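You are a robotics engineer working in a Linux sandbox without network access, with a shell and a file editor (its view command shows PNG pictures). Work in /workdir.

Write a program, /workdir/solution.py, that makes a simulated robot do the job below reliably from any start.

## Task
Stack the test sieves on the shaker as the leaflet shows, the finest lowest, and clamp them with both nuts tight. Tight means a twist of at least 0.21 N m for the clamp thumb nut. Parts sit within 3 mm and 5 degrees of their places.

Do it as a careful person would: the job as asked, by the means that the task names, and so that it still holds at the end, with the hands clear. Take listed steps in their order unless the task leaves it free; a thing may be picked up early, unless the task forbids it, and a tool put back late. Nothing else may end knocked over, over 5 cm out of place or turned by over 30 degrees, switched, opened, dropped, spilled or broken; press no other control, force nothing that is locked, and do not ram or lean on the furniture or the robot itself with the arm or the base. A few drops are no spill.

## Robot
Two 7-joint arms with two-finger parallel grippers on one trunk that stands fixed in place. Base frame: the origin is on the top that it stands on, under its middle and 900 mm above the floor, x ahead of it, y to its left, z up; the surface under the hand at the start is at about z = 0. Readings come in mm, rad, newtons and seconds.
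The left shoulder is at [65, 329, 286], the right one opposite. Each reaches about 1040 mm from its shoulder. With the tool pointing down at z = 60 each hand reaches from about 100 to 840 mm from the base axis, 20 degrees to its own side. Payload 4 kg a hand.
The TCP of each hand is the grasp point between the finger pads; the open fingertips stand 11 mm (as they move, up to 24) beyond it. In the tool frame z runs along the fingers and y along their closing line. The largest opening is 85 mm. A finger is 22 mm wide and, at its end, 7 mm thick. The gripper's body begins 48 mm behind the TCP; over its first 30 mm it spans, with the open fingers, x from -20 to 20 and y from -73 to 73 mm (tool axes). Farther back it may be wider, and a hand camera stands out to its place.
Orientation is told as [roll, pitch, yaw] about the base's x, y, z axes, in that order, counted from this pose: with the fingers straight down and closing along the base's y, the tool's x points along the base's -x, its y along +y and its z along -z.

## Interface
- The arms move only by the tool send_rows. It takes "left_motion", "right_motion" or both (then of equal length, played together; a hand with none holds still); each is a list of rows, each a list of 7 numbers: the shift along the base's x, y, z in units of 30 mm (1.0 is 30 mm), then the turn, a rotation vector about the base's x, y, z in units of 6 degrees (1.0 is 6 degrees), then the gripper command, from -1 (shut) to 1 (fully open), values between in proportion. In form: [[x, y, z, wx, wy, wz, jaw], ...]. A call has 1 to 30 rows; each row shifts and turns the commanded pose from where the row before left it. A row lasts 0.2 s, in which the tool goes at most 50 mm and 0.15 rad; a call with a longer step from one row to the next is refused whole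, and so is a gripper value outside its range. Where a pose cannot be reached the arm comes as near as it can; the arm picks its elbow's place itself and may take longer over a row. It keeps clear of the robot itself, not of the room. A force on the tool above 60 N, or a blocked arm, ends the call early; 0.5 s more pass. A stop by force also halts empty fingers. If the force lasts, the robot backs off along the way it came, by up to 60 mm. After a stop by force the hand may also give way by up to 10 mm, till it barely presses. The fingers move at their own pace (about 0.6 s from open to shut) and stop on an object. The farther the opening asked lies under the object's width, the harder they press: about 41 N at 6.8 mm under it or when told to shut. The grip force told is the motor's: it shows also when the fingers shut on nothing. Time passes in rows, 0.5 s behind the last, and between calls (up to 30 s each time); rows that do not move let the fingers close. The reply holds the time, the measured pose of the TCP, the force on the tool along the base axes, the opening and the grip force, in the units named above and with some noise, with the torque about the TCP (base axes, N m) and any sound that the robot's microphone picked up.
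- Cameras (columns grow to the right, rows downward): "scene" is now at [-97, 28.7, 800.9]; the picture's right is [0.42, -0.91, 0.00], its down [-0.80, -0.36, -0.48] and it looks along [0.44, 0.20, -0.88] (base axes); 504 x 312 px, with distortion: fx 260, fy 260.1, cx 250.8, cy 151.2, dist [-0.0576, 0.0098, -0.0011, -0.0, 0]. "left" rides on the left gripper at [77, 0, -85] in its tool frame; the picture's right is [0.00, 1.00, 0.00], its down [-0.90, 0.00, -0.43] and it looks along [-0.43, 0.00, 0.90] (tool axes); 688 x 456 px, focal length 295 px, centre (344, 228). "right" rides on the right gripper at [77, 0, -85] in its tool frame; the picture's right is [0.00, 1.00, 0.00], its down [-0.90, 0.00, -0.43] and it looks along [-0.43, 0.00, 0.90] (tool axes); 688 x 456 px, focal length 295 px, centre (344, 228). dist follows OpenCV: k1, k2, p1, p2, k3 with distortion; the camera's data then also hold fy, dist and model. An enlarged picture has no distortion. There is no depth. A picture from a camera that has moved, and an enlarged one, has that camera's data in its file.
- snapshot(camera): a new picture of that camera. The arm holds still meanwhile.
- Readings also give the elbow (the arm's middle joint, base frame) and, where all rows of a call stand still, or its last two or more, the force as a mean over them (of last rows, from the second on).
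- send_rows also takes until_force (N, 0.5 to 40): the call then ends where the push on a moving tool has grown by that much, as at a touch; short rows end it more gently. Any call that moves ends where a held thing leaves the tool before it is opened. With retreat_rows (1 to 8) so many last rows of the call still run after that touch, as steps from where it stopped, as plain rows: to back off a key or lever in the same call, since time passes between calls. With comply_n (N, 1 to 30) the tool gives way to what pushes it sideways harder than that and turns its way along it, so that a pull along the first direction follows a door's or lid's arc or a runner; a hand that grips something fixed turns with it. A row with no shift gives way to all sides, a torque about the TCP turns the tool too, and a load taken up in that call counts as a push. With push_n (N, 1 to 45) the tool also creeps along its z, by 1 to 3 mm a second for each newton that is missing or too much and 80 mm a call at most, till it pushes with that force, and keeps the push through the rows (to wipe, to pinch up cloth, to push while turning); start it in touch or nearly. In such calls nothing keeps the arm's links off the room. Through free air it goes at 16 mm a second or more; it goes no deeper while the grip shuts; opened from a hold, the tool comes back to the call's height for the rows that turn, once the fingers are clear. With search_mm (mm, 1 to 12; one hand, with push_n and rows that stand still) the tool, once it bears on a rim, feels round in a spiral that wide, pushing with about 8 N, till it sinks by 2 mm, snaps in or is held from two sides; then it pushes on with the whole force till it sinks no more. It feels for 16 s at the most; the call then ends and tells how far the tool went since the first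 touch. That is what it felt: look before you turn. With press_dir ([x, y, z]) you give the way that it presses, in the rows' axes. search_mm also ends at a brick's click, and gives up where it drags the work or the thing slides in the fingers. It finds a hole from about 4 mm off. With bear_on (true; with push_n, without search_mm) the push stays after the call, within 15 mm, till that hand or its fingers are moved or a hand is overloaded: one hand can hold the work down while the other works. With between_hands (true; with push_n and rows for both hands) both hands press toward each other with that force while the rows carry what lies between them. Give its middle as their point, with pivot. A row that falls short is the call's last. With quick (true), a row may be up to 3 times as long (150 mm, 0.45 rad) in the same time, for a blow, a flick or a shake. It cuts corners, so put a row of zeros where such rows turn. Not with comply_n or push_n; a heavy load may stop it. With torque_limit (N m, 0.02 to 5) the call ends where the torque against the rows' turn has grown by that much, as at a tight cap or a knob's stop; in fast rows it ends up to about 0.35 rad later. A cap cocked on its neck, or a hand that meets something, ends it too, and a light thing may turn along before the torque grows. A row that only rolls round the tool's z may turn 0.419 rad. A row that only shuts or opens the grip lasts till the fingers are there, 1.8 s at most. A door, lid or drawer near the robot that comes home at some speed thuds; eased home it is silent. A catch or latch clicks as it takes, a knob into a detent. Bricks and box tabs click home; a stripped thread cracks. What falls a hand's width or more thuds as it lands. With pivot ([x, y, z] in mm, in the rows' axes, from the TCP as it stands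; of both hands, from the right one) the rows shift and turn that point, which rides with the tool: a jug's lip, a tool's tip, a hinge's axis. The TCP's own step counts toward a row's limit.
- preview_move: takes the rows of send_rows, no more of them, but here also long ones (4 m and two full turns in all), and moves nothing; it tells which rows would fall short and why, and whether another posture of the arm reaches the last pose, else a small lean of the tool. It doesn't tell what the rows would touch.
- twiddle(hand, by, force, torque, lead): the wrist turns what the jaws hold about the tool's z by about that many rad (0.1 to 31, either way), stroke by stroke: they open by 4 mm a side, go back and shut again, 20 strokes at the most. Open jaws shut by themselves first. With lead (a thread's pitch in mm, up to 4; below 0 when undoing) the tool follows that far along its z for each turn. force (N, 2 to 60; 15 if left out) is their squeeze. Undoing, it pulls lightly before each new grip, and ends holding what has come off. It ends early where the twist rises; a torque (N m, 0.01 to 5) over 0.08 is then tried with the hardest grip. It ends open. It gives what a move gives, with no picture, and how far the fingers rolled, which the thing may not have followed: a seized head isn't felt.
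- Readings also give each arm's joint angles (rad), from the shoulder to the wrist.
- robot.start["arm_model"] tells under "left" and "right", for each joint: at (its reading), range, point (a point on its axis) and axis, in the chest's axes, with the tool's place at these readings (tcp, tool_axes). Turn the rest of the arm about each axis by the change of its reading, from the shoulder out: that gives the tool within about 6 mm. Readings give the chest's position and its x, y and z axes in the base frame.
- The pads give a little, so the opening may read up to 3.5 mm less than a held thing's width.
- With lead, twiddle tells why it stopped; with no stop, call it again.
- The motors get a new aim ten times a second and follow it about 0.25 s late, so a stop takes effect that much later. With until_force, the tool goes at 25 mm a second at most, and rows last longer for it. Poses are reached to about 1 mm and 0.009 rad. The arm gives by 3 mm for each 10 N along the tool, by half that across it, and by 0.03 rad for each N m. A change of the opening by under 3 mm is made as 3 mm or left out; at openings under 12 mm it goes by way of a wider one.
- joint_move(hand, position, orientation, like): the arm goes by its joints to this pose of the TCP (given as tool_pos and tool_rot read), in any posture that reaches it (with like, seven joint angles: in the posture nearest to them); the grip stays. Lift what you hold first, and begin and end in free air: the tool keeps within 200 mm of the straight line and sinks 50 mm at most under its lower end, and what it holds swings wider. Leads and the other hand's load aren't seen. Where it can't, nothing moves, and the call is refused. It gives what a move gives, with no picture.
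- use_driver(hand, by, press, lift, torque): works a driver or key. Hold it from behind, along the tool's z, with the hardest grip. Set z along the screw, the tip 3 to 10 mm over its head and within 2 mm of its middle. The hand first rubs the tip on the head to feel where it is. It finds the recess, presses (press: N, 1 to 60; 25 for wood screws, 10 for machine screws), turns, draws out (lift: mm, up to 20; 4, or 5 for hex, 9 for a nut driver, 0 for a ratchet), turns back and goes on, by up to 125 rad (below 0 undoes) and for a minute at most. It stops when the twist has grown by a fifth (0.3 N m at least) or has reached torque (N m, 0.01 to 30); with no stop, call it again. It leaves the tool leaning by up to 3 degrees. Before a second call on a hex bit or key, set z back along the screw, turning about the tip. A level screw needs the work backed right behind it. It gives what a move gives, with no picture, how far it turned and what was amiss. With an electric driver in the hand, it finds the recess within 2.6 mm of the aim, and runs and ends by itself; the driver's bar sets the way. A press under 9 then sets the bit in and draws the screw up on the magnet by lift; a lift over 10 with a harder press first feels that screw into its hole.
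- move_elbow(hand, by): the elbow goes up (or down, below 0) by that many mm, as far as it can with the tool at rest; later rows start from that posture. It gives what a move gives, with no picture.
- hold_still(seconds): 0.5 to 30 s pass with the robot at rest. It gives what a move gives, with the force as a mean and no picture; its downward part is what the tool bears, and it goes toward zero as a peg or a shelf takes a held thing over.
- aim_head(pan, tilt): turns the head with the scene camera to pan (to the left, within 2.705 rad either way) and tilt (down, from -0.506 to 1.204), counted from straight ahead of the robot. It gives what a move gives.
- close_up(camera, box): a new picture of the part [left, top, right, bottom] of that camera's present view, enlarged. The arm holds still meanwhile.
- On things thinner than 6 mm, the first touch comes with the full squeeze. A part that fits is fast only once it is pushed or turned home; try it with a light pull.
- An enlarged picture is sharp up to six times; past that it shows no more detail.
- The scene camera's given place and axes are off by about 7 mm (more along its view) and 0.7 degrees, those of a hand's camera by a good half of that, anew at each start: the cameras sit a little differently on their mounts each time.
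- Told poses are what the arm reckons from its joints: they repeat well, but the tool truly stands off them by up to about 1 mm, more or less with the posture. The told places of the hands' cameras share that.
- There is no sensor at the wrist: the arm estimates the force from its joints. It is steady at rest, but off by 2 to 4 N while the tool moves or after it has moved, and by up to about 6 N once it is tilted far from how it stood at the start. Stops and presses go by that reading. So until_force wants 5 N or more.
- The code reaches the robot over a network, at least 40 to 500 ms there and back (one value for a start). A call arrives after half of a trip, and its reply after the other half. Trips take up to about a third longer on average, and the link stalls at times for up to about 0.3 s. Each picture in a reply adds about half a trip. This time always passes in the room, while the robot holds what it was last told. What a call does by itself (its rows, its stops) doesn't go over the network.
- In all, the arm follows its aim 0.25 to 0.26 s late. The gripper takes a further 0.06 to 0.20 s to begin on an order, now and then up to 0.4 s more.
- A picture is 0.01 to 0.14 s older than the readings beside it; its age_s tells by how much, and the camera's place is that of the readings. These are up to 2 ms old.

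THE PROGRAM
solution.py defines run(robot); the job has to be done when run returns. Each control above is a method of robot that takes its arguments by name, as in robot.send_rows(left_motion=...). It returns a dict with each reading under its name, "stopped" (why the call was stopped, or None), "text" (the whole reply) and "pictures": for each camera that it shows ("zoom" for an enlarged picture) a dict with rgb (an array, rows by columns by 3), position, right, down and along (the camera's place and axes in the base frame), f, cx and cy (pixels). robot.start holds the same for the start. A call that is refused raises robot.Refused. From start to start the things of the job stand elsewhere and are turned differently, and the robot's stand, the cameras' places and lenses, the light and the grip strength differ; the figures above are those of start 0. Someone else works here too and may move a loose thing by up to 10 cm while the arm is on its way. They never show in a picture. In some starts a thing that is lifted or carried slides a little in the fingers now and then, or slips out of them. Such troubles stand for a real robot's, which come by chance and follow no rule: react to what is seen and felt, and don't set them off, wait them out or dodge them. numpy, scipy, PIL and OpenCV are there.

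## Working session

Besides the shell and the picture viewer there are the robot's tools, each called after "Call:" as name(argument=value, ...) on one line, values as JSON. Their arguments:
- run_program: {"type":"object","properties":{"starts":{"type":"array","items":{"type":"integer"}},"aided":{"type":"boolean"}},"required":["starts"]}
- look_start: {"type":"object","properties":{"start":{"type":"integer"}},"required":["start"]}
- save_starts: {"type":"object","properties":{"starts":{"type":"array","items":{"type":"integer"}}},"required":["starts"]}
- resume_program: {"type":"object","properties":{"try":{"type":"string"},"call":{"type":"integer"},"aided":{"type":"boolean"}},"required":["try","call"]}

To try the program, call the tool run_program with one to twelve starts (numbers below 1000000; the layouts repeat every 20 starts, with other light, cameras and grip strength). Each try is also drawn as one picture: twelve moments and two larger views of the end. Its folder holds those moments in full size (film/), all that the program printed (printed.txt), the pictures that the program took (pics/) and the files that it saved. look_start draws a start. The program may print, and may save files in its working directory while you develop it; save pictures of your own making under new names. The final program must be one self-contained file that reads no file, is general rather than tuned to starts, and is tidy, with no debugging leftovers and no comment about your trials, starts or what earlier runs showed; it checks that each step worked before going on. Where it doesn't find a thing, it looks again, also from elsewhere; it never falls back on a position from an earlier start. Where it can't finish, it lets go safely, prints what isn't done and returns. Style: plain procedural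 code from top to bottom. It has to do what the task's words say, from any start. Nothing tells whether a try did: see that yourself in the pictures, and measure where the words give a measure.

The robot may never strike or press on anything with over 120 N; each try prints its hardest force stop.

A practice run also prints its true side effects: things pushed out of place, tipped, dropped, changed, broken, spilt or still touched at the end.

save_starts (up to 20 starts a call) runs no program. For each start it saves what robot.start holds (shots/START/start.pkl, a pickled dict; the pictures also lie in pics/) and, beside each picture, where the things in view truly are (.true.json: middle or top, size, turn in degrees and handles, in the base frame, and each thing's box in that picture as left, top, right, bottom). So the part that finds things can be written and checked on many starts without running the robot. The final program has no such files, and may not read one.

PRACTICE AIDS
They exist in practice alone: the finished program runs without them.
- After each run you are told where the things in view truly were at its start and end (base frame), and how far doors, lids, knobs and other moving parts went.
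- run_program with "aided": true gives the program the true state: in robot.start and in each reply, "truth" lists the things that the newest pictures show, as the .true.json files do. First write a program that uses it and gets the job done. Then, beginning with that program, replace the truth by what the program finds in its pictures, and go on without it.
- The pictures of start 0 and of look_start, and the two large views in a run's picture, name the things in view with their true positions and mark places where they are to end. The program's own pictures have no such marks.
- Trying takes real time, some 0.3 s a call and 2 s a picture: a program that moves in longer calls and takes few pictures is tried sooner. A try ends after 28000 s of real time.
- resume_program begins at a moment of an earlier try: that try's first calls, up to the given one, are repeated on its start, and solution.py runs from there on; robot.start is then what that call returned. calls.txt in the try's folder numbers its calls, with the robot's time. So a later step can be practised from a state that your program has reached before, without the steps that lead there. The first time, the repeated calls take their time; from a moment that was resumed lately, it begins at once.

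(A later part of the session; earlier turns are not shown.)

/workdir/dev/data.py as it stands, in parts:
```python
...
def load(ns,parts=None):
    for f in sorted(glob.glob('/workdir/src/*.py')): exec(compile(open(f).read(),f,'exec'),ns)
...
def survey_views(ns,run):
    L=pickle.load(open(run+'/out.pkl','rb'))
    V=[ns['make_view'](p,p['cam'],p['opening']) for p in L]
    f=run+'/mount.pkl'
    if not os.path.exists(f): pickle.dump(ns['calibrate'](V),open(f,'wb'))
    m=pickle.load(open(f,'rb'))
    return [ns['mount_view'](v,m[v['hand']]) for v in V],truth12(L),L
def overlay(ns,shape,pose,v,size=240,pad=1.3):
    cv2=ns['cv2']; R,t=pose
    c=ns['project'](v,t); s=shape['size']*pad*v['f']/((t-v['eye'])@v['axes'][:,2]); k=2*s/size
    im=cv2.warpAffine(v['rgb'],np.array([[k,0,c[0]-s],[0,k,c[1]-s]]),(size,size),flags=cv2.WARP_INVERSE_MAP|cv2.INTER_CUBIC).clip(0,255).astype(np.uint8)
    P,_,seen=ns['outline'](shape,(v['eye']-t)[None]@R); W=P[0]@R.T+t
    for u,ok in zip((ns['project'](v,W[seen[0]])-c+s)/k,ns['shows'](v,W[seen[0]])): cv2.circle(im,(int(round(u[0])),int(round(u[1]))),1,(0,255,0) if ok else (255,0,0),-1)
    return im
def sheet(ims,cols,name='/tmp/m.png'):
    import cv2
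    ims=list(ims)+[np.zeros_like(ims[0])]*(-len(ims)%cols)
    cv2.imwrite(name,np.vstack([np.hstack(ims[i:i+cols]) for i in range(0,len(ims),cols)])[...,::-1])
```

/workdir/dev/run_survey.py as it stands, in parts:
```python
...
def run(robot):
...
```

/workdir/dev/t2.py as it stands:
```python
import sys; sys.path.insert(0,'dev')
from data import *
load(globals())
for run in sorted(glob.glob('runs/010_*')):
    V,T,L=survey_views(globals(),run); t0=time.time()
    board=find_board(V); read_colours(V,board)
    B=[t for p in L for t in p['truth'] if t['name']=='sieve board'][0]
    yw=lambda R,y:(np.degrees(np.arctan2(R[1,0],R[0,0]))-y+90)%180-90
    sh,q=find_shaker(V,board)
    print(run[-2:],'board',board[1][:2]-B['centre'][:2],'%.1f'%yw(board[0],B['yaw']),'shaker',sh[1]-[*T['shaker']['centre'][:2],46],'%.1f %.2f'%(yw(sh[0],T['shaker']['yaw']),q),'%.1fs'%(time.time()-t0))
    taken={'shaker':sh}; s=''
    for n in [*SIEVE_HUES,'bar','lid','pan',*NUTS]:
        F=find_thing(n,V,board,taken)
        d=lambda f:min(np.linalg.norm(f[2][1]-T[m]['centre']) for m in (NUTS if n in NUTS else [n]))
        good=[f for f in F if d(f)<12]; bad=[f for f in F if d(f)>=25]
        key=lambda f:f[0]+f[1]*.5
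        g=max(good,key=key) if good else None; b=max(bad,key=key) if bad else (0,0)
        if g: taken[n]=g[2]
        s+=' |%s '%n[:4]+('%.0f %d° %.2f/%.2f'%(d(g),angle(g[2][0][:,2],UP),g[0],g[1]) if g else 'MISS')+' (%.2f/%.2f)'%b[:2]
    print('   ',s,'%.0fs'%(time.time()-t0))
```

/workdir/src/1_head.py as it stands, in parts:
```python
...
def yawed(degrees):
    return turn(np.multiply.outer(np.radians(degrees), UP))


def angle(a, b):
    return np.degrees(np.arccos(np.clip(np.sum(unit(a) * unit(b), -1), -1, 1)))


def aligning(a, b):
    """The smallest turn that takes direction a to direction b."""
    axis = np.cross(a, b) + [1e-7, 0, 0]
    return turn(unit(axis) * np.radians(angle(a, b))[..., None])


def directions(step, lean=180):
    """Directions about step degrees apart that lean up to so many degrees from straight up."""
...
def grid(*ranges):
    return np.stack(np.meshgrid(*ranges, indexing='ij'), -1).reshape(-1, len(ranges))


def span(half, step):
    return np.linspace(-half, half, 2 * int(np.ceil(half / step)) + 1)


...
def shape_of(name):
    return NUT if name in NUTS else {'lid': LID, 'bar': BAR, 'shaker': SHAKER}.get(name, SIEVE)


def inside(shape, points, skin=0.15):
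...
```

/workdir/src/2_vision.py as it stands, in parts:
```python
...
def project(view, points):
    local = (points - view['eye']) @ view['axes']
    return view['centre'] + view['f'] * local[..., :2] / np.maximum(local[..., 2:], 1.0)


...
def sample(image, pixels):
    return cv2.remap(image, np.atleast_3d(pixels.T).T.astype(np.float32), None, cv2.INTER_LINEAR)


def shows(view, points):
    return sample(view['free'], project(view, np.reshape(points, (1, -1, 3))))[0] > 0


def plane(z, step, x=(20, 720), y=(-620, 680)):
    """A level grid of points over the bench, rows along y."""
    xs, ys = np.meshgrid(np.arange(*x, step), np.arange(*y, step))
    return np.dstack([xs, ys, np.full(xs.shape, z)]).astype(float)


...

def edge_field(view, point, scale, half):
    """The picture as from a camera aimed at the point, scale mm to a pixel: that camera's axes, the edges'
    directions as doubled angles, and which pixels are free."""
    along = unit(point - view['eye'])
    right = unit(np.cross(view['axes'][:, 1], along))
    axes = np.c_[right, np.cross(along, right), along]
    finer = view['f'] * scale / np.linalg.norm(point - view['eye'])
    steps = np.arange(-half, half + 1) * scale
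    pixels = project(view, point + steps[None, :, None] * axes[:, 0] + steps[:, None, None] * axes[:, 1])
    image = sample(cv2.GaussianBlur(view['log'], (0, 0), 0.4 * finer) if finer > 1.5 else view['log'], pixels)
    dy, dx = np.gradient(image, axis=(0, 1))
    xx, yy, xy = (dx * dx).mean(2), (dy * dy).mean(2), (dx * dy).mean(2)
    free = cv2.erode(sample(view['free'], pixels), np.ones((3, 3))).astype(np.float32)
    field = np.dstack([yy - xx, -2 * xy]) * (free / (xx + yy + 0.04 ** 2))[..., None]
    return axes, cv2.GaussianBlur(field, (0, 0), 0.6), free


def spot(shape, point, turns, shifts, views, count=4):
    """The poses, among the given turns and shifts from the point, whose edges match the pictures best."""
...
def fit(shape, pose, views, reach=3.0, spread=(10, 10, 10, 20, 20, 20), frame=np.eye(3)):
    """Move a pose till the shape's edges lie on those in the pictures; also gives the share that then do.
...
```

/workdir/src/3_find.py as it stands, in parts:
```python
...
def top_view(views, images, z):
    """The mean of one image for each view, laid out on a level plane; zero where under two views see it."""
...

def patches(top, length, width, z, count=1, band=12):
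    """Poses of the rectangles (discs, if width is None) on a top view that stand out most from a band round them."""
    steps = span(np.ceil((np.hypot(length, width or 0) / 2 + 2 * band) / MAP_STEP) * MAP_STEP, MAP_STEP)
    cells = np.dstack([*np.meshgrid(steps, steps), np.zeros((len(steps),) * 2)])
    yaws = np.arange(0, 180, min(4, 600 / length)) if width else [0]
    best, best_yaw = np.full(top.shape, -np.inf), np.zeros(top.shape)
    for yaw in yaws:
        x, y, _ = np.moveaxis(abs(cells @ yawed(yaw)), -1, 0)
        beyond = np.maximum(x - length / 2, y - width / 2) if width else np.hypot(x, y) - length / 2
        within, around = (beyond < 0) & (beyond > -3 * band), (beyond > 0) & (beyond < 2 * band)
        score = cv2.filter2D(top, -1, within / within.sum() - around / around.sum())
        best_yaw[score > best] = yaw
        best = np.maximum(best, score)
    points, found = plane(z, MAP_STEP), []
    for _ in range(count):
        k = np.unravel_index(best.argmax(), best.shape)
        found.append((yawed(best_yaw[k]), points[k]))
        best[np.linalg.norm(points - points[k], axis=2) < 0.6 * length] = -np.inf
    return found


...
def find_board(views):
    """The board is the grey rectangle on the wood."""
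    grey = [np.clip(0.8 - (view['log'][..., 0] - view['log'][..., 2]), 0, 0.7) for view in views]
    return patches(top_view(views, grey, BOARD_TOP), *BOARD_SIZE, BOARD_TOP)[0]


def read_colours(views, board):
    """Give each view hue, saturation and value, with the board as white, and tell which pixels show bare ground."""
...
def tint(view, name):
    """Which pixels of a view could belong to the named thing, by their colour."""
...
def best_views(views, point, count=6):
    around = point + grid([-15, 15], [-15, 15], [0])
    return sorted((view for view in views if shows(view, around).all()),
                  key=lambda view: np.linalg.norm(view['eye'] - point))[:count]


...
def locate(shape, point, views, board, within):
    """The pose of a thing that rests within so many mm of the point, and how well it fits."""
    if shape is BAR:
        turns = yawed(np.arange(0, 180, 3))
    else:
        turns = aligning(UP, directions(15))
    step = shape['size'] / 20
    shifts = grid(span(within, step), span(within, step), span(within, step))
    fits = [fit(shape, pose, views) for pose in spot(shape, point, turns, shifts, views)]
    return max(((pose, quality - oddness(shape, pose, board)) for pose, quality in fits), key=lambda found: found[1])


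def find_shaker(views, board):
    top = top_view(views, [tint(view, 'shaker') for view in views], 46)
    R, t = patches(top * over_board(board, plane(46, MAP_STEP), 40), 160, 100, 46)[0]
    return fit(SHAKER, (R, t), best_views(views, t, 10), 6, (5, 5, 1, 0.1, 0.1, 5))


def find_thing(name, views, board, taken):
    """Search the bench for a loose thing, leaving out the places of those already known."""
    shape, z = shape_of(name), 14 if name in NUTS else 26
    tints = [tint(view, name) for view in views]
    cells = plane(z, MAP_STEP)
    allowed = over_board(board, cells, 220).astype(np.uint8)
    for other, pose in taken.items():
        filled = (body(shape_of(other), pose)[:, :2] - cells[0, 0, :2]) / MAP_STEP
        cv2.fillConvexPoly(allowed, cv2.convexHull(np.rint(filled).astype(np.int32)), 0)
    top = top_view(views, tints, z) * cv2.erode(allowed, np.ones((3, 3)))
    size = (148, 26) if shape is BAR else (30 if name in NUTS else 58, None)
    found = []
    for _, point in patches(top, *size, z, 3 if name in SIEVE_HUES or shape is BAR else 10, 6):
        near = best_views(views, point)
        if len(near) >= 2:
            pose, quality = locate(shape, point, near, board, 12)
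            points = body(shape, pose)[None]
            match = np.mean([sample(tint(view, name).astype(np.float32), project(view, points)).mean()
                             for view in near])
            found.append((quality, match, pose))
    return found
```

```bash
cd /workdir; python3 - <<'E'
s=open('src/3_find.py').read()
s=s.replace("within / within.sum() - around / around.sum())","within / within.sum() - isolation * around / around.sum())")
s=s.replace("count=1, band=12):","count=1, band=12, isolation=1):")
s=s.replace("found.append((yawed(best_yaw[k]), points[k]))","found.append((yawed(best_yaw[k]), points[k], best[k]))")
s=s.replace("*BOARD_SIZE, BOARD_TOP)[0]","*BOARD_SIZE, BOARD_TOP)[0][:2]").replace("R, t = patches(","R, t, _ = patches(")
s=s.replace("(beyond > 0) & (beyond < 2 * band)","(beyond > band / 2) & (beyond < 2 * band)")
a=s.index("    for _, point in patches(top"); b=s.index("    return found",a)
s=s[:a]+"""    for _, point, score in patches(top, *size, z, 4 if name in SIEVE_HUES or shape is BAR else 8, 12, 2):
        near = best_views(views, point)
        if len(near) >= 2:
            pose, quality = locate(shape, point, near, board, 12)
            found.append((quality, score, pose))
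"""+s[b:]
s=s.replace("""    fits = [fit(shape, pose, views) for""","""    spread = (10, 10, 10, 1 if shape is BAR else 20, 20, 20)
    fits = [fit(shape, pose, views, 3, spread, pose[0]) for""")
open('src/3_find.py','w').write(s)
s=open('dev/t2.py').read()
s=s.replace("    print(run[-2:],'board'","    if 0: print(run[-2:],'board'").replace("print('   ',s,","print(run[-2:],s,").replace("taken={'shaker':sh}; s=''","taken={'shaker':sh}; s=''")
s=s.replace("' (%.2f/%.2f)'%b[:2]","(' (%.2f/%.2f'%b[:2]+('@%d,%d'%tuple(b[2][1][:2]) if b[0]>.3 else '')+')' if g is None or key(b)>key(g)-.3 else '')")
s=s.replace("for run in sorted(glob.glob('runs/010_*')):","for run in sorted(glob.glob('runs/010_*'))[int(sys.argv[1])::2]:")
open('dev/t2.py','w').write(s)
E
export OMP_NUM_THREADS=1 OPENBLAS_NUM_THREADS=1; python3 dev/t2.py 0 > /tmp/a.txt & python3 dev/t2.py 1 > /tmp/b.txt; wait; cat /tmp/a.txt /tmp/b.txt
```

```text
20  |200  2 0° 0.57/0.30 |400  3 0° 0.52/0.36 (0.41/0.42@622,-400) |600  1 2° 0.51/0.31 |800  1 0° 0.57/0.19 |1000 MISS (0.24/0.29) |1200 2 0° 0.56/0.36 |bar 3 3° 0.64/0.95 |lid 1 2° 0.51/0.57 (0.41/0.54@435,-226) |pan 2 0° 0.59/0.54 (0.46/0.33@324,230) |firs 2 2° 0.65/0.85 |seco 2 25° 0.54/0.90 28s
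23  |200  1 0° 0.47/0.22 |400  1 0° 0.42/0.36 (0.43/0.40@636,-427) |600  0 1° 0.48/0.24 |800  1 0° 0.63/0.24 |1000 MISS (0.19/0.32) |1200 11 21° 0.31/0.37 (0.18/0.40) |bar 4 4° 0.70/0.94 |lid 0 2° 0.66/0.59 |pan 1 2° 0.45/0.32 (0.56/0.36@463,39) |firs 0 21° 0.55/0.67 |seco 2 5° 0.42/0.71 (0.36/0.25@581,-359) 29s
25  |200  1 0° 0.62/0.24 |400  1 1° 0.53/0.29 |600  1 0° 0.55/0.31 |800  1 29° 0.33/0.38 |1000 1 0° 0.49/0.25 |1200 1 3° 0.45/0.34 (0.30/0.29) |bar 2 3° 0.56/0.96 |lid 1 3° 0.53/0.61 |pan 1 1° 0.43/0.28 (0.28/0.30) |firs 2 5° 0.53/0.48 (0.31/0.33@606,-468) |seco 1 175° 0.43/0.59 (0.31/0.33@606,-468) 24s
27  |200  1 0° 0.48/0.33 |400  2 1° 0.49/0.35 (0.31/0.43@634,-448) |600  2 5° 0.47/0.32 |800  1 0° 0.52/0.17 |1000 2 1° 0.44/0.24 (0.13/0.37) |1200 1 1° 0.46/0.37 |bar 5 3° 0.67/0.93 |lid 2 2° 0.61/0.67 |pan 2 0° 0.46/0.39 (0.24/0.34) |firs 1 34° 0.57/0.87 |seco 2 1° 0.57/0.64 27s
32  |200  1 0° 0.52/0.25 |400  4 2° 0.45/0.36 (0.53/0.17@691,-445) |600  2 4° 0.47/0.33 |800  3 1° 0.61/0.23 |1000 1 0° 0.47/0.26 (0.20/0.28) |1200 3 27° 0.34/0.64 (0.26/0.31) |bar 1 2° 0.42/0.95 |lid 1 0° 0.72/0.55 |pan 3 0° 0.48/0.44 (0.21/0.50) |firs 2 2° 0.52/0.97 |seco MISS (0.24/0.34) 24s
38  |200  1 0° 0.57/0.26 |400  1 2° 0.46/0.33 |600  0 1° 0.52/0.34 |800  1 1° 0.53/0.21 |1000 1 0° 0.50/0.25 |1200 0 2° 0.45/0.38 (0.26/0.29) |bar 3 5° 0.56/0.97 |lid 1 1° 0.44/0.55 (0.39/0.50@401,-276) |pan 3 12° 0.36/0.50 (0.24/0.48) |firs 1 5° 0.55/0.82 |seco 1 87° 0.54/0.81 24s
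21  |200  2 0° 0.55/0.29 |400  3 0° 0.60/0.33 (0.41/0.44@629,-459) |600  3 26° 0.44/0.50 |800  1 1° 0.69/0.23 |1000 1 1° 0.49/0.26 (0.16/0.37) |1200 2 0° 0.63/0.38 |bar 3 3° 0.69/0.96 |lid 2 0° 0.60/0.57 |pan 4 0° 0.49/0.31 (0.32/0.29@628,-292) |firs 2 4° 0.64/0.95 |seco 2 4° 0.63/0.94 28s
24  |200  3 1° 0.45/0.30 |400  0 23° 0.53/0.64 (0.52/0.44@641,-474) |600  1 2° 0.47/0.26 |800  1 0° 0.57/0.19 |1000 MISS (0.15/0.34) |1200 0 0° 0.53/0.37 |bar 4 3° 0.67/0.94 |lid 2 1° 0.38/0.52 (0.37/0.53@428,-279) |pan 1 0° 0.53/0.53 |firs 2 1° 0.55/0.93 |seco 1 4° 0.59/0.82 29s
26  |200  2 0° 0.55/0.28 |400  1 0° 0.64/0.28 (0.38/0.29@563,-435) |600  0 16° 0.47/0.50 |800  1 1° 0.62/0.20 |1000 5 175° 0.33/0.26 (0.13/0.23) |1200 2 179° 0.42/0.36 (0.24/0.31) |bar 3 6° 0.67/0.97 |lid 1 1° 0.50/0.63 (0.35/0.54@360,-318) |pan 1 1° 0.57/0.54 |firs 1 43° 0.58/0.80 |seco 2 5° 0.55/0.51 25s
31  |200  3 0° 0.49/0.28 |400  1 2° 0.48/0.35 (0.48/0.31@643,-467) |600  2 0° 0.47/0.27 |800  2 2° 0.55/0.19 |1000 3 3° 0.43/0.23 (0.21/0.36) |1200 1 4° 0.41/0.36 (0.24/0.40) |bar 3 3° 0.43/0.96 |lid 2 1° 0.49/0.53 (0.20/0.53) |pan 1 1° 0.39/0.36 (0.19/0.53) |firs 2 5° 0.51/0.94 |seco 7 108° 0.37/0.75 (0.39/0.33@669,-482) 28s
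35  |200  2 0° 0.60/0.29 |400  2 0° 0.48/0.35 (0.38/0.44@567,-448) |600  3 1° 0.61/0.32 |800  1 1° 0.63/0.22 |1000 1 0° 0.50/0.24 (0.17/0.31) |1200 1 27° 0.43/0.67 |bar 1 5° 0.60/0.97 |lid 11 167° 0.24/0.56 (0.41/0.50@168,-167) |pan 2 1° 0.55/0.50 |firs 2 4° 0.56/0.86 |seco 3 43° 0.52/0.51 25s
39  |200  3 1° 0.45/0.28 |400  1 4° 0.43/0.36 (0.32/0.29@622,-357) |600  3 3° 0.42/0.30 |800  1 2° 0.46/0.18 |1000 2 0° 0.52/0.24 |1200 1 0° 0.47/0.33 (0.25/0.37) |bar 7 6° 0.58/0.96 |lid 2 2° 0.41/0.51 (0.28/0.55) |pan 1 25° 0.41/0.55 (0.31/0.22@253,631) |firs 1 8° 0.42/0.87 (0.42/0.47@652,-215) |seco MISS (0.42/0.47@652,-215) 23s
```

```bash
cd /workdir; cat > dev/t3.py <<'E'
import sys; sys.path.insert(0,'dev')
from data import *
load(globals())
ims=[]
for run in sys.argv[1:]:
    V,T,L=survey_views(globals(),'runs/010_start'+run)
    board=find_board(V); read_colours(V,board)
    f=lambda n,z=26: top_view(V,[tint(v,n) for v in V],z)
    ims.append(np.dstack([top_view(V,[v['rgb'][...,c] for v in V],20) for c in range(3)]))
    ims.append(255*np.dstack([f('1200 um sieve'),f('1000 um sieve'),f('400 um sieve')]).clip(0,.6)/.6)
    ims.append(255*np.dstack([f('first nut',14),f('pan'),f('pan')]))
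sheet([cv2.resize(i.astype(np.uint8),None,fx=1.3,fy=1.3) for i in ims],6)
E
python3 dev/t3.py 20 23 32 39
```

```text
(no output)
```

View /tmp/m.png

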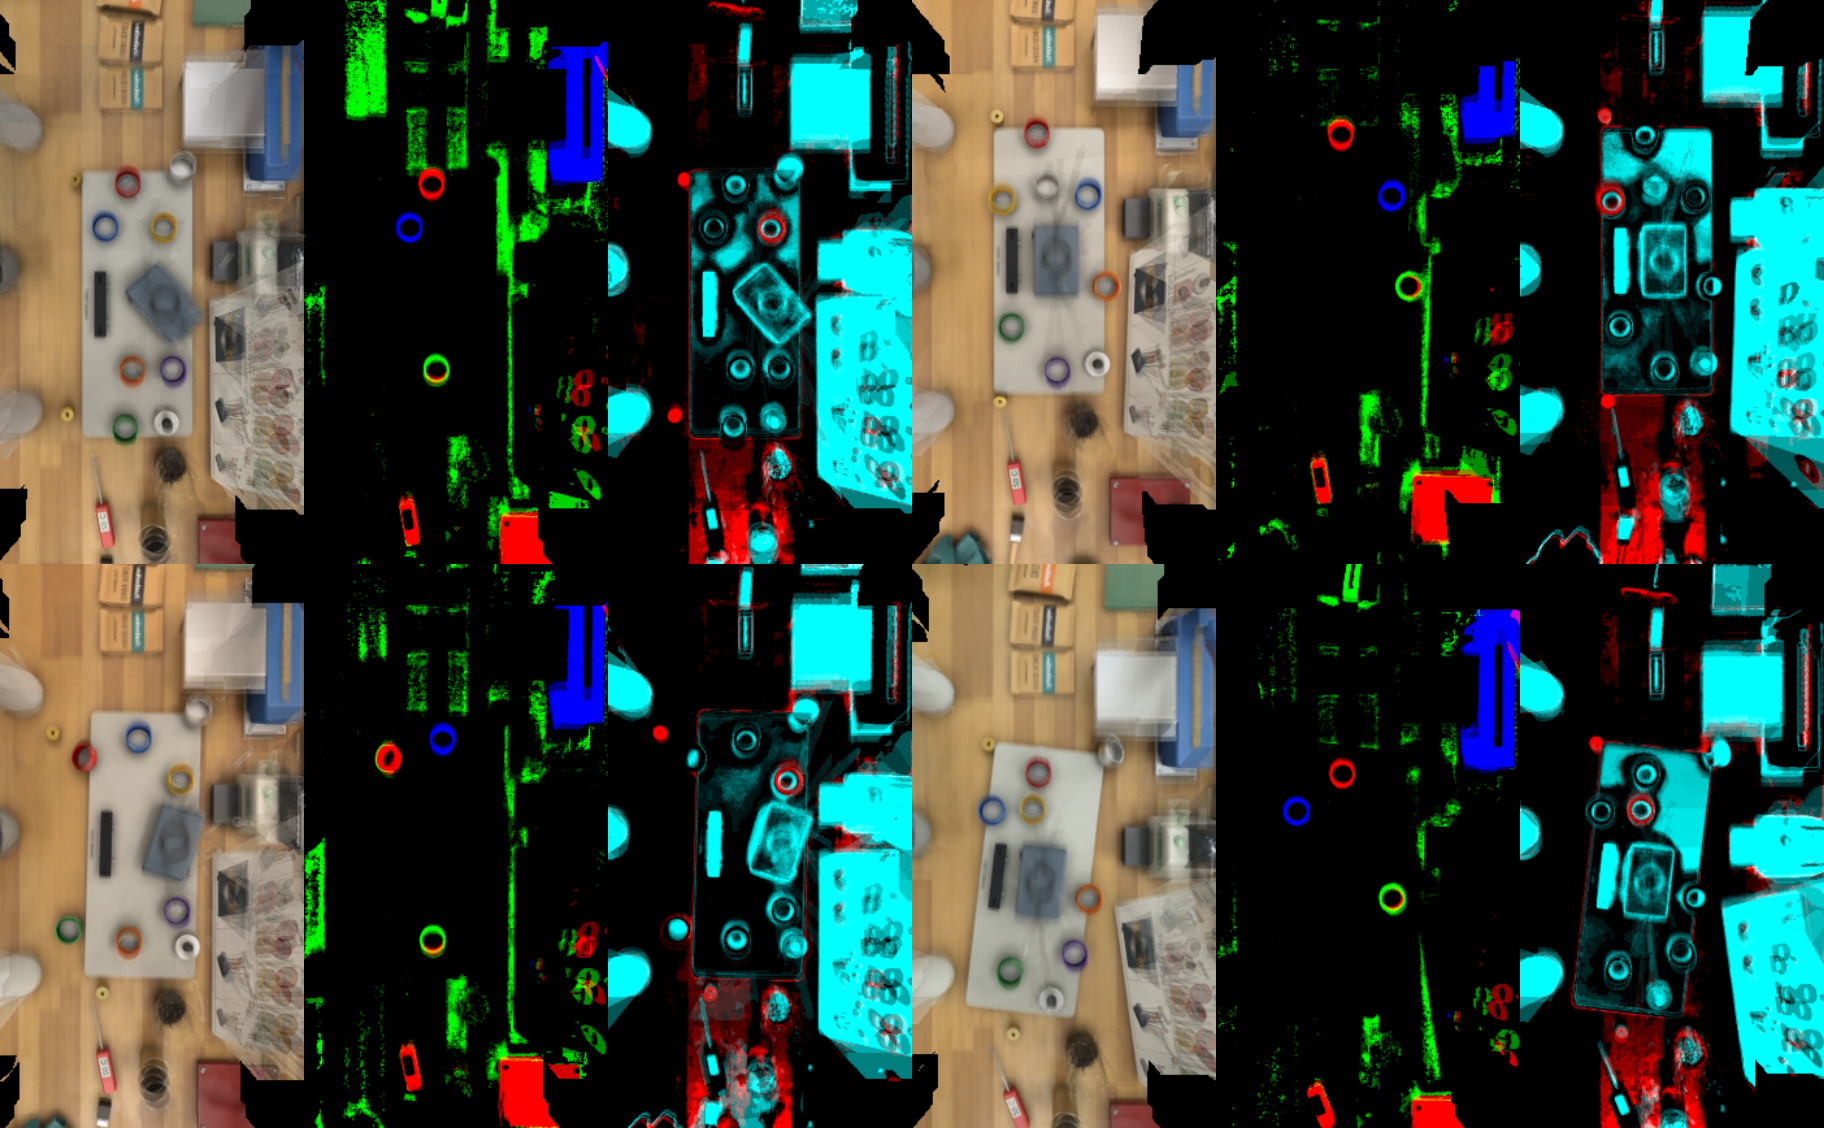

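```bash
cd /workdir; cat > src/3_find.py <<'E'
# ---------------------------------------------------------------- finding things

MAP_STEP = 2.0


def top_view(views, paint, z):
    """The mean over the views of paint(view, pixels) on a level plane; zero where under two views see it."""
    points = plane(z, MAP_STEP)
    total, count = 0.0, 0.0
    for view in views:
        pixels = project(view, points)
        free = cv2.erode(sample(view['free'], pixels), np.ones((3, 3))).astype(np.float32)
        total, count = total + free * paint(view, pixels), count + free
    return np.where(count >= 2, total / np.maximum(count, 1), 0)


def kernel_cells(radius):
    steps = span(np.ceil(radius / MAP_STEP) * MAP_STEP, MAP_STEP)
    return np.meshgrid(steps, steps)


def peaks(score, count, apart):
    """Indices of the highest places of a map, at least so many mm apart."""
    score, found = score.copy(), []
    for _ in range(count):
        found.append(np.unravel_index(score.argmax(), score.shape))
        cv2.circle(score, [int(k) for k in found[-1][::-1]], int(apart / MAP_STEP), -1e9, -1)
    return found


def rectangles(top, length, width, z, count=1):
    """Poses of the rectangles on a top view that stand out most from a band round them."""
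    x, y = kernel_cells(np.hypot(length, width) / 2 + 25)
    best, best_yaw = np.full(top.shape, -1e9), np.zeros(top.shape)
    for yaw in np.arange(0, 180, min(4, 600 / length)):
        cos, sin = np.cos(np.radians(yaw)), np.sin(np.radians(yaw))
        beyond = np.maximum(abs(x * cos + y * sin) - length / 2, abs(y * cos - x * sin) - width / 2)
        within, around = (beyond < 0) & (beyond > -25), (beyond > 0) & (beyond < 25)
        score = cv2.filter2D(top.astype(np.float32), -1, within / within.sum() - around / around.sum())
        best_yaw[score > best] = yaw
        best = np.maximum(best, score)
    return [(yawed(best_yaw[k]), plane(z, MAP_STEP)[k]) for k in peaks(best, count, length / 2)]


def roundness(views, radius, z):
    """A top view of how well the edges round each place run in a circle of about this radius."""
    def paint(view, pixels):
        field = doubled_angles(sample(cv2.GaussianBlur(view['log'], (0, 0), 0.5), pixels))
        return field[..., 0] + 1j * field[..., 1]

    field = top_view(views, paint, z)
    x, y = kernel_cells(radius + 12)
    ring = np.exp(-((np.hypot(x, y) - radius + 1) / 5) ** 2)
    ring = ring / ring.sum() * np.exp(2j * np.arctan2(x, -y))
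    return cv2.filter2D(field.real, -1, ring.real) + cv2.filter2D(field.imag, -1, ring.imag)


def beyond_board(board, points):
    """How far outside the board's outline the points lie; below zero over it."""
    return (abs((points - board[1]) @ board[0])[..., :2] - np.array(BOARD_SIZE) / 2).max(-1)


def ground(board, points):
    return BOARD_TOP * (beyond_board(board, points) < 0)


def find_board(views):
    """The board is the grey rectangle on the wood."""
    def paint(view, pixels):
        return np.clip(0.8 - sample(view['log'][..., 0] - view['log'][..., 2], pixels), 0, 0.7)

    return rectangles(top_view(views, paint, BOARD_TOP), *BOARD_SIZE, BOARD_TOP)[0]


def board_white(views, board):
    """The colour in which these views show the board."""
    spots = grid(span(300, 10), span(120, 10), [0]) @ board[0].T + board[1]
    return np.median(np.vstack([sample(view['rgb'], project(view, spots[None]))[0][shows(view, spots)]
                                for view in views]), 0)


def colours(view, pixels):
    """Hue, saturation and value at these pixels, with the board as white."""
    rgb = sample(view['rgb'], pixels) / view['white']
    return np.moveaxis(cv2.cvtColor(rgb, cv2.COLOR_RGB2HSV), -1, 0)


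def tint(name, view, pixels):
    """Which of these pixels have the colour that marks the named thing."""
    hue, saturation, value = colours(view, pixels)
    if name in SIEVE_HUES:
        warm = 10 < SIEVE_HUES[name] < 60
        return (abs((hue - SIEVE_HUES[name] + 180) % 360 - 180) < (7 if warm else 13)) & (saturation > (0.58 if warm else 0.4))
    if name in NUTS:
        return (hue < 65) & ((hue > 37.5) & (saturation > 0.3) | (hue > 31) & (saturation > 0.6))
    if name == 'shaker':
        return (abs(hue - 214) < 15) & (abs(saturation - 0.26) < 0.14)
    if name == 'pan':
        return (saturation < 0.22) & (value > 0.45)
    return (saturation < 0.35) & (value < 0.55)


def best_views(views, point, count=6):
    around = point + grid([-15, 15], [-15, 15], [0])
    return sorted((view for view in views if shows(view, around).all()),
                  key=lambda view: np.linalg.norm(view['eye'] - point))[:count]


def body(shape, pose, step=4.0):
    """Points that fill a thing."""
    points = grid(*[np.linspace(-half, half, int(2 * half / step) + 2) for half in abs(shape['points']).max(0)])
    return np.vstack([points[inside(shape, points, -0.1)], shape['points']]) @ pose[0].T + pose[1]


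def likeness(name, pose, views):
    """From 0 to 1: how well the colour at this pose suits the named thing."""
    points = body(shape_of(name), pose)
    share = np.mean(np.concatenate([tint(name, view, project(view, points[None]))[0][shows(view, points)]
                                    for view in views] + [[0]]))
    return min(1.0, share / {'pan': 0.7, 'bar': 0.6, 'lid': 0.15}.get(name, 0.25))


def oddness(shape, pose, board):
    """How unlike a thing at rest a pose is: off the ground or in it, propped up by nothing, or overturned."""
    points = shape['points'] @ pose[0].T + pose[1]
    gap = abs((points[:, 2] - ground(board, points)).min())
    tilt = angle(pose[0][:, 2], UP)
    askew = min(tilt, abs(tilt - 90), 180 - tilt) * (abs(beyond_board(board, pose[1])) > shape['size'])
    return (np.clip(gap - 2.5, 0, 8) * 0.012 + np.clip(askew - 6, 0, 12) * 0.008
            + 0.05 * (tilt > 60) + 0.05 * (tilt > 120))


def locate(shape, point, views, board, within):
    """The pose of a thing that rests within so many mm of the point, and how well it fits."""
    turns = yawed(np.arange(0, 180, 3)) if shape is BAR else aligning(UP, directions(15))
    steps = span(within, shape['size'] / 22)
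    spread = (10, 10, 10, 0.3 if shape is BAR else 20, 20, 20)
    fits = [fit(shape, pose, views, 3, spread, pose[0])
            for pose in spot(shape, point, turns, grid(steps, steps, steps), views)]
    return max(((pose, quality - oddness(shape, pose, board)) for pose, quality in fits), key=lambda found: found[1])


def find_shaker(views, board):
    top = top_view(views, lambda view, pixels: tint('shaker', view, pixels), 46)
    pose = rectangles(top * (beyond_board(board, plane(46, MAP_STEP)) < 60), 160, 100, 46)[0]
    return fit(SHAKER, pose, best_views(views, pose[1], 10), 6, (5, 5, 1, 0.1, 0.1, 5))


def find_thing(name, views, board, taken):
    """Search the bench for a loose thing, leaving out the places of those already known: its pose and merit."""
    shape, z, radius = (NUT, 17, 15) if name in NUTS else (shape_of(name), 28, 29)
    cells = plane(z, MAP_STEP)
    allowed = np.ones(cells.shape[:2], np.float32)
    for other, pose in taken:
        filled = (body(shape_of(other), pose)[:, :2] - cells[0, 0, :2]) / MAP_STEP
        cv2.fillConvexPoly(allowed, cv2.convexHull(np.rint(filled).astype(np.int32)), 0)
    allowed *= np.clip(1.3 - beyond_board(board, cells) / 250, 0, 1)
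    top = top_view(views, lambda view, pixels: tint(name, view, pixels), z) * allowed
    if shape is BAR:
        points = [pose[1] for pose in rectangles(top, 148, 26, z, 2)]
    else:
        disc = np.hypot(*kernel_cells(radius)) < radius
        share = cv2.filter2D(top, -1, disc / disc.sum()) / (0.6 if name == 'pan' else 0.12)
        score = roundness(views, radius, z) * allowed * np.clip(share, 0.2, 1)
        points = [cells[k] for k in peaks(score, 3 if name in SIEVE_HUES else 5, radius)]
    found = [(None, 0.0)]
    for point in points:
        near = best_views(views, point)
        if len(near) >= 2:
            pose, quality = locate(shape, point, near, board, 12)
            remote = np.clip(beyond_board(board, pose[1]) - 75, 0, 200) / 1000
            found.append((pose, quality * (0.4 + 0.6 * likeness(name, pose, near)) - remote))
    return found


E
python3 - <<'E'
s=open('src/2_vision.py').read()
a=s.index("    dy, dx = np.gradient"); b=s.index("    return axes, cv2.Gauss")
s=s[:a]+"""    free = cv2.erode(sample(view['free'], pixels), np.ones((3, 3))).astype(np.float32)
    field = doubled_angles(image) * free[..., None]
"""+s[b:]
s=s.replace("def edge_field(",'''def doubled_angles(image):
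    """Cosine and sine of twice the direction of the edge at each pixel; near zero where there is none."""
    dy, dx = np.gradient(image, axis=(0, 1))
    xx, yy, xy = (dx * dx).mean(2), (dy * dy).mean(2), (dx * dy).mean(2)
    return np.dstack([yy - xx, -2 * xy]) / (xx + yy + 0.04 ** 2)[..., None]


def edge_field(''')
open('src/2_vision.py','w').write(s)
E
cat > dev/t2.py <<'E'
import sys; sys.path.insert(0,'dev')
from data import *
load(globals())
for run in sorted(glob.glob('runs/010_*'))[int(sys.argv[1])::2]:
    V,T,L=survey_views(globals(),run); t0=time.time()
    board=find_board(V)
    for h in('left','right'):
        wh=board_white([v for v in V if v['hand']==h],board)
        for v in V:
            if v['hand']==h: v['white']=wh
    sh,q=find_shaker(V,board)
    taken=[('shaker',sh)]; s=''
    for n in [*SIEVE_HUES,'bar','lid','pan',*NUTS]:
        F=find_thing(n,V,board,taken)[1:]
        d=lambda f:min(np.linalg.norm(f[0][1]-T[m]['centre']) for m in (NUTS if n in NUTS else [n]))
        good=[f for f in F if d(f)<12]; bad=[f for f in F if d(f)>=25]
        key=lambda f:f[1]
        g=max(good,key=key) if good else None; b=max(bad,key=key) if bad else (0,0)
        if g: taken.append((n,g[0]))
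        s+='|%s '%n[:4]+('%.0f %d° %.2f'%(d(g),angle(g[0][0][:,2],UP),g[1]) if g else 'MISS')+(' (%.2f@%d,%d)'%(b[1],*b[0][1][:2]) if b[1]>.2 else '')
    print(run[-2:],s,'%.0fs'%(time.time()-t0))
E
cat > dev/par.sh <<'E'
export OMP_NUM_THREADS=1 OPENBLAS_NUM_THREADS=1; python3 $1 0 ${@:2} > /tmp/a.txt 2>&1 & python3 $1 1 ${@:2} > /tmp/b.txt 2>&1; wait; cat /tmp/a.txt /tmp/b.txt
E
bash dev/par.sh dev/t2.py
```

```text
20 |200  2 0° 0.57 (0.21@261,-95)|400  3 0° 0.53|600  1 171° 0.28|800  1 0° 0.57 (0.22@313,-195)|1000 1 0° 0.47 (0.23@435,-226)|1200 2 1° 0.55 (0.22@263,578)|bar 3 0° 0.57|lid 2 2° 0.53 (0.27@435,-226)|pan 2 0° 0.59 (0.26@543,-31)|firs 2 2° 0.63|seco 2 25° 0.54 26s
23 |200  1 178° 0.31 (0.25@230,-156)|400  1 0° 0.54 (0.22@463,39)|600  0 1° 0.47 (0.25@230,-156)|800  1 0° 0.63 (0.22@463,39)|1000 1 1° 0.56|1200 1 179° 0.34|bar 4 0° 0.60|lid 0 2° 0.66 (0.24@331,-188)|pan 1 2° 0.44 (0.28@551,-127)|firs 2 5° 0.64|seco 2 4° 0.59 24s
25 |200  1 0° 0.62 (0.21@270,-162)|400  1 1° 0.52|600  1 0° 0.56|800  1 28° 0.33|1000 1 1° 0.45|1200 1 3° 0.45|bar 2 0° 0.51|lid 1 3° 0.53 (0.22@388,-151)|pan 4 11° 0.32|firs 1 3° 0.64|seco 2 6° 0.50 25s
27 |200  1 0° 0.53|400  2 1° 0.49 (0.21@601,-291)|600  2 5° 0.47|800  1 0° 0.52|1000 2 0° 0.44|1200 1 4° 0.44|bar 5 0° 0.61|lid 2 2° 0.61 (0.22@231,-211)|pan 2 0° 0.46|firs 2 1° 0.57|seco 1 34° 0.55 28s
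32 |200  1 1° 0.53 (0.24@433,-120)|400  4 2° 0.39 (0.22@601,-291)|600  3 170° 0.28 (0.24@433,-120)|800  3 1° 0.61|1000 0 1° 0.46|1200 3 26° 0.40|bar 1 0° 0.41|lid 1 0° 0.70 (0.23@596,-288)|pan 3 0° 0.48|firs 1 2° 0.55|seco 2 2° 0.50 26s
38 |200  1 0° 0.56|400  1 177° 0.35 (0.22@388,-164)|600  0 0° 0.51 (0.22@388,-164)|800  1 1° 0.55|1000 1 0° 0.50|1200 0 2° 0.45|bar 3 1° 0.46|lid 1 1° 0.44 (0.24@401,-276)|pan 3 12° 0.34|firs 3 92° 0.57 (0.30@419,-173)|seco 1 5° 0.57 (0.30@419,-173) 23s
21 |200  2 0° 0.56|400  3 0° 0.60|600  3 26° 0.44|800  2 26° 0.42|1000 1 1° 0.44 (0.25@214,-173)|1200 2 0° 0.63|bar 3 0° 0.64|lid 2 21° 0.36 (0.28@301,-186)|pan 4 0° 0.49|firs 2 4° 0.64|seco 2 3° 0.63 26s
24 |200  3 1° 0.48 (0.23@419,-133)|400  0 23° 0.53 (0.23@419,-133)|600  1 2° 0.46 (0.23@419,-133)|800  1 1° 0.56|1000 2 1° 0.46 (0.21@427,-277)|1200 0 0° 0.50 (0.21@427,-277)|bar 4 0° 0.61|lid 2 1° 0.59 (0.20@428,-279)|pan 1 0° 0.53|firs 1 4° 0.59|seco 2 0° 0.56 (0.22@438,-159) 26s
26 |200  2 0° 0.54 (0.25@400,-44)|400  1 0° 0.66 (0.25@400,-44)|600  0 16° 0.46 (0.25@400,-44)|800  1 1° 0.63|1000 1 3° 0.48 (0.23@360,-315)|1200 1 0° 0.54|bar 2 0° 0.51|lid 1 1° 0.50 (0.27@360,-315)|pan 1 1° 0.56|firs 1 43° 0.59|seco 2 5° 0.56 27s
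31 |200  3 0° 0.49|400  1 2° 0.48|600  3 3° 0.46|800  2 2° 0.47|1000 3 3° 0.43|1200 1 4° 0.40|bar 3 0° 0.39|lid 2 1° 0.49|pan 2 1° 0.39|firs 2 2° 0.52|seco 7 108° 0.38 30s
35 |200  2 0° 0.60 (0.25@402,-26)|400  2 0° 0.48 (0.25@402,-26)|600  3 1° 0.61 (0.25@402,-26)|800  1 1° 0.62|1000 1 0° 0.50|1200 1 26° 0.43|bar 1 0° 0.47|lid 2 1° 0.52 (0.27@168,-167)|pan 2 1° 0.55|firs 2 3° 0.58|seco 1 45° 0.58 (0.26@421,-54) 24s
39 |200  3 1° 0.45 (0.20@425,149)|400  1 4° 0.42 (0.20@425,149)|600  1 178° 0.33 (0.20@425,149)|800  1 3° 0.42 (0.20@425,149)|1000 2 0° 0.51|1200 1 1° 0.46|bar 6 2° 0.47|lid 1 2° 0.40 (0.28@483,-182)|pan 1 24° 0.42|firs 2 3° 0.53|seco 2 2° 0.51 (0.32@650,-215) 22s
```

```bash
cd /workdir
python3 - <<'E'
import pickle,numpy as np
np.set_printoptions(precision=3,suppress=True,linewidth=170)
for k in (0,5):
  st=pickle.load(open(f'shots/{k}/start.pkl','rb')); print(list(st.keys()) if k==0 else '', st['chest position'])
  for h in('right','left'):
    m=st['arm_model'][h]; print(h,np.array(m['range']).tolist() if k==0 else '',m['point'][:2])
E
grep -n "stopped\|force\|short" runs/008_start2/printed.txt | grep -v "None" | head -5 | cut -c1-400; grep -o "] [a-z][a-z ,:]*" runs/00[2-9]*/printed.txt | sort | uniq -c | sort -rn | head -12
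```

```text
['stopped', 'text', 'time', 'left_tool_pos', 'left_tool_rot', 'left_contact_force', 'left_torque', 'left_opening', 'left_gripper_force', 'left_joint angles', 'left_elbow', 'right_tool_pos', 'right_tool_rot', 'right_contact_force', 'right_torque', 'right_opening', 'right_gripper_force', 'right_joint angles', 'right_elbow', 'chest position', 'chest axes', 'head pan, tilt', 'pictures', 'arm_model'] [0.0, 0.1, 285.7]
right [[-3.05433, 3.05433], [-2.19911, 2.19911], [-3.05433, 3.05433], [0.03491, 2.53073], [-3.05433, 3.05433], [-2.04204, 2.04204], [-3.05433, 3.05433]] [[60.0, -330.0, -128.3], [63.6, -334.0, 0.0]]
left [[-3.05433, 3.05433], [-2.19911, 2.19911], [-3.05433, 3.05433], [0.03491, 2.53073], [-3.05433, 3.05433], [-2.04204, 2.04204], [-3.05433, 3.05433]] [[60.0, 330.0, -128.3], [65.3, 329.4, 0.0]]
 [0.1, 0.0, 285.8]
right  [[60.0, -330.0, -128.3], [62.2, -334.9, 0.0]]
left  [[60.0, 330.0, -128.3], [58.3, 335.1, 0.0]]
33:right line [350.  80.  64.] -> [349.9, 80.2, 76.1] [0.002, -0.002, -0.572] F [-0.5, 1.1, 0.6] 58.0 [0.925, 0.716, -0.047, 1.621, 0.045, 0.803, 1.578] stopped in row 12 (right hand): the force on the tool changed by as much as was asked; the commanded pose now lies on the row's line, as far along as the tool got 76.0
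34:   TEXT ["stopped in row 12 (right hand): the force on the tool changed by as much as was asked; the commanded pose now lies on the row's line, as far along as the tool got"] stopped in row 12 (right hand): the force on the tool changed by as much as was asked; the commanded pose now lies on the row's line, as far along as the tool got
50:left line [350.  80.  84.] -> [350.1, 79.6, 96.2] [-0.002, 0.0, 0.574] F [0.2, 0.8, 1.1] 57.1 [0.672, 0.485, -0.049, 2.021, 0.037, 0.635, 1.822] stopped in row 11 (left hand): the force on the tool changed by as much as was asked; the commanded pose now lies on the row's line, as far along as the tool got 116.6
51:   TEXT ["stopped in row 11 (left hand): the force on the tool changed by as much as was asked; the commanded pose now lies on the row's line, as far along as the tool got"] stopped in row 11 (left hand): the force on the tool changed by as much as was asked; the commanded pose now lies on the row's line, as far along as the tool got
66:left line [350.  80. 104.] -> [350.0, 80.1, 116.2] [0.003, 0.0, 0.574] F [0.7, -0.3, 1.4] 57.7 [0.67, 0.447, -0.054, 1.993, 0.038, 0.707, 1.82] stopped in row 11 (left hand): the force on the tool changed by as much as was asked; the commanded pose now lies on the row's line, as far along as the tool got 147.5
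     10 runs/008_start2/printed.txt:] stopped in row 
```

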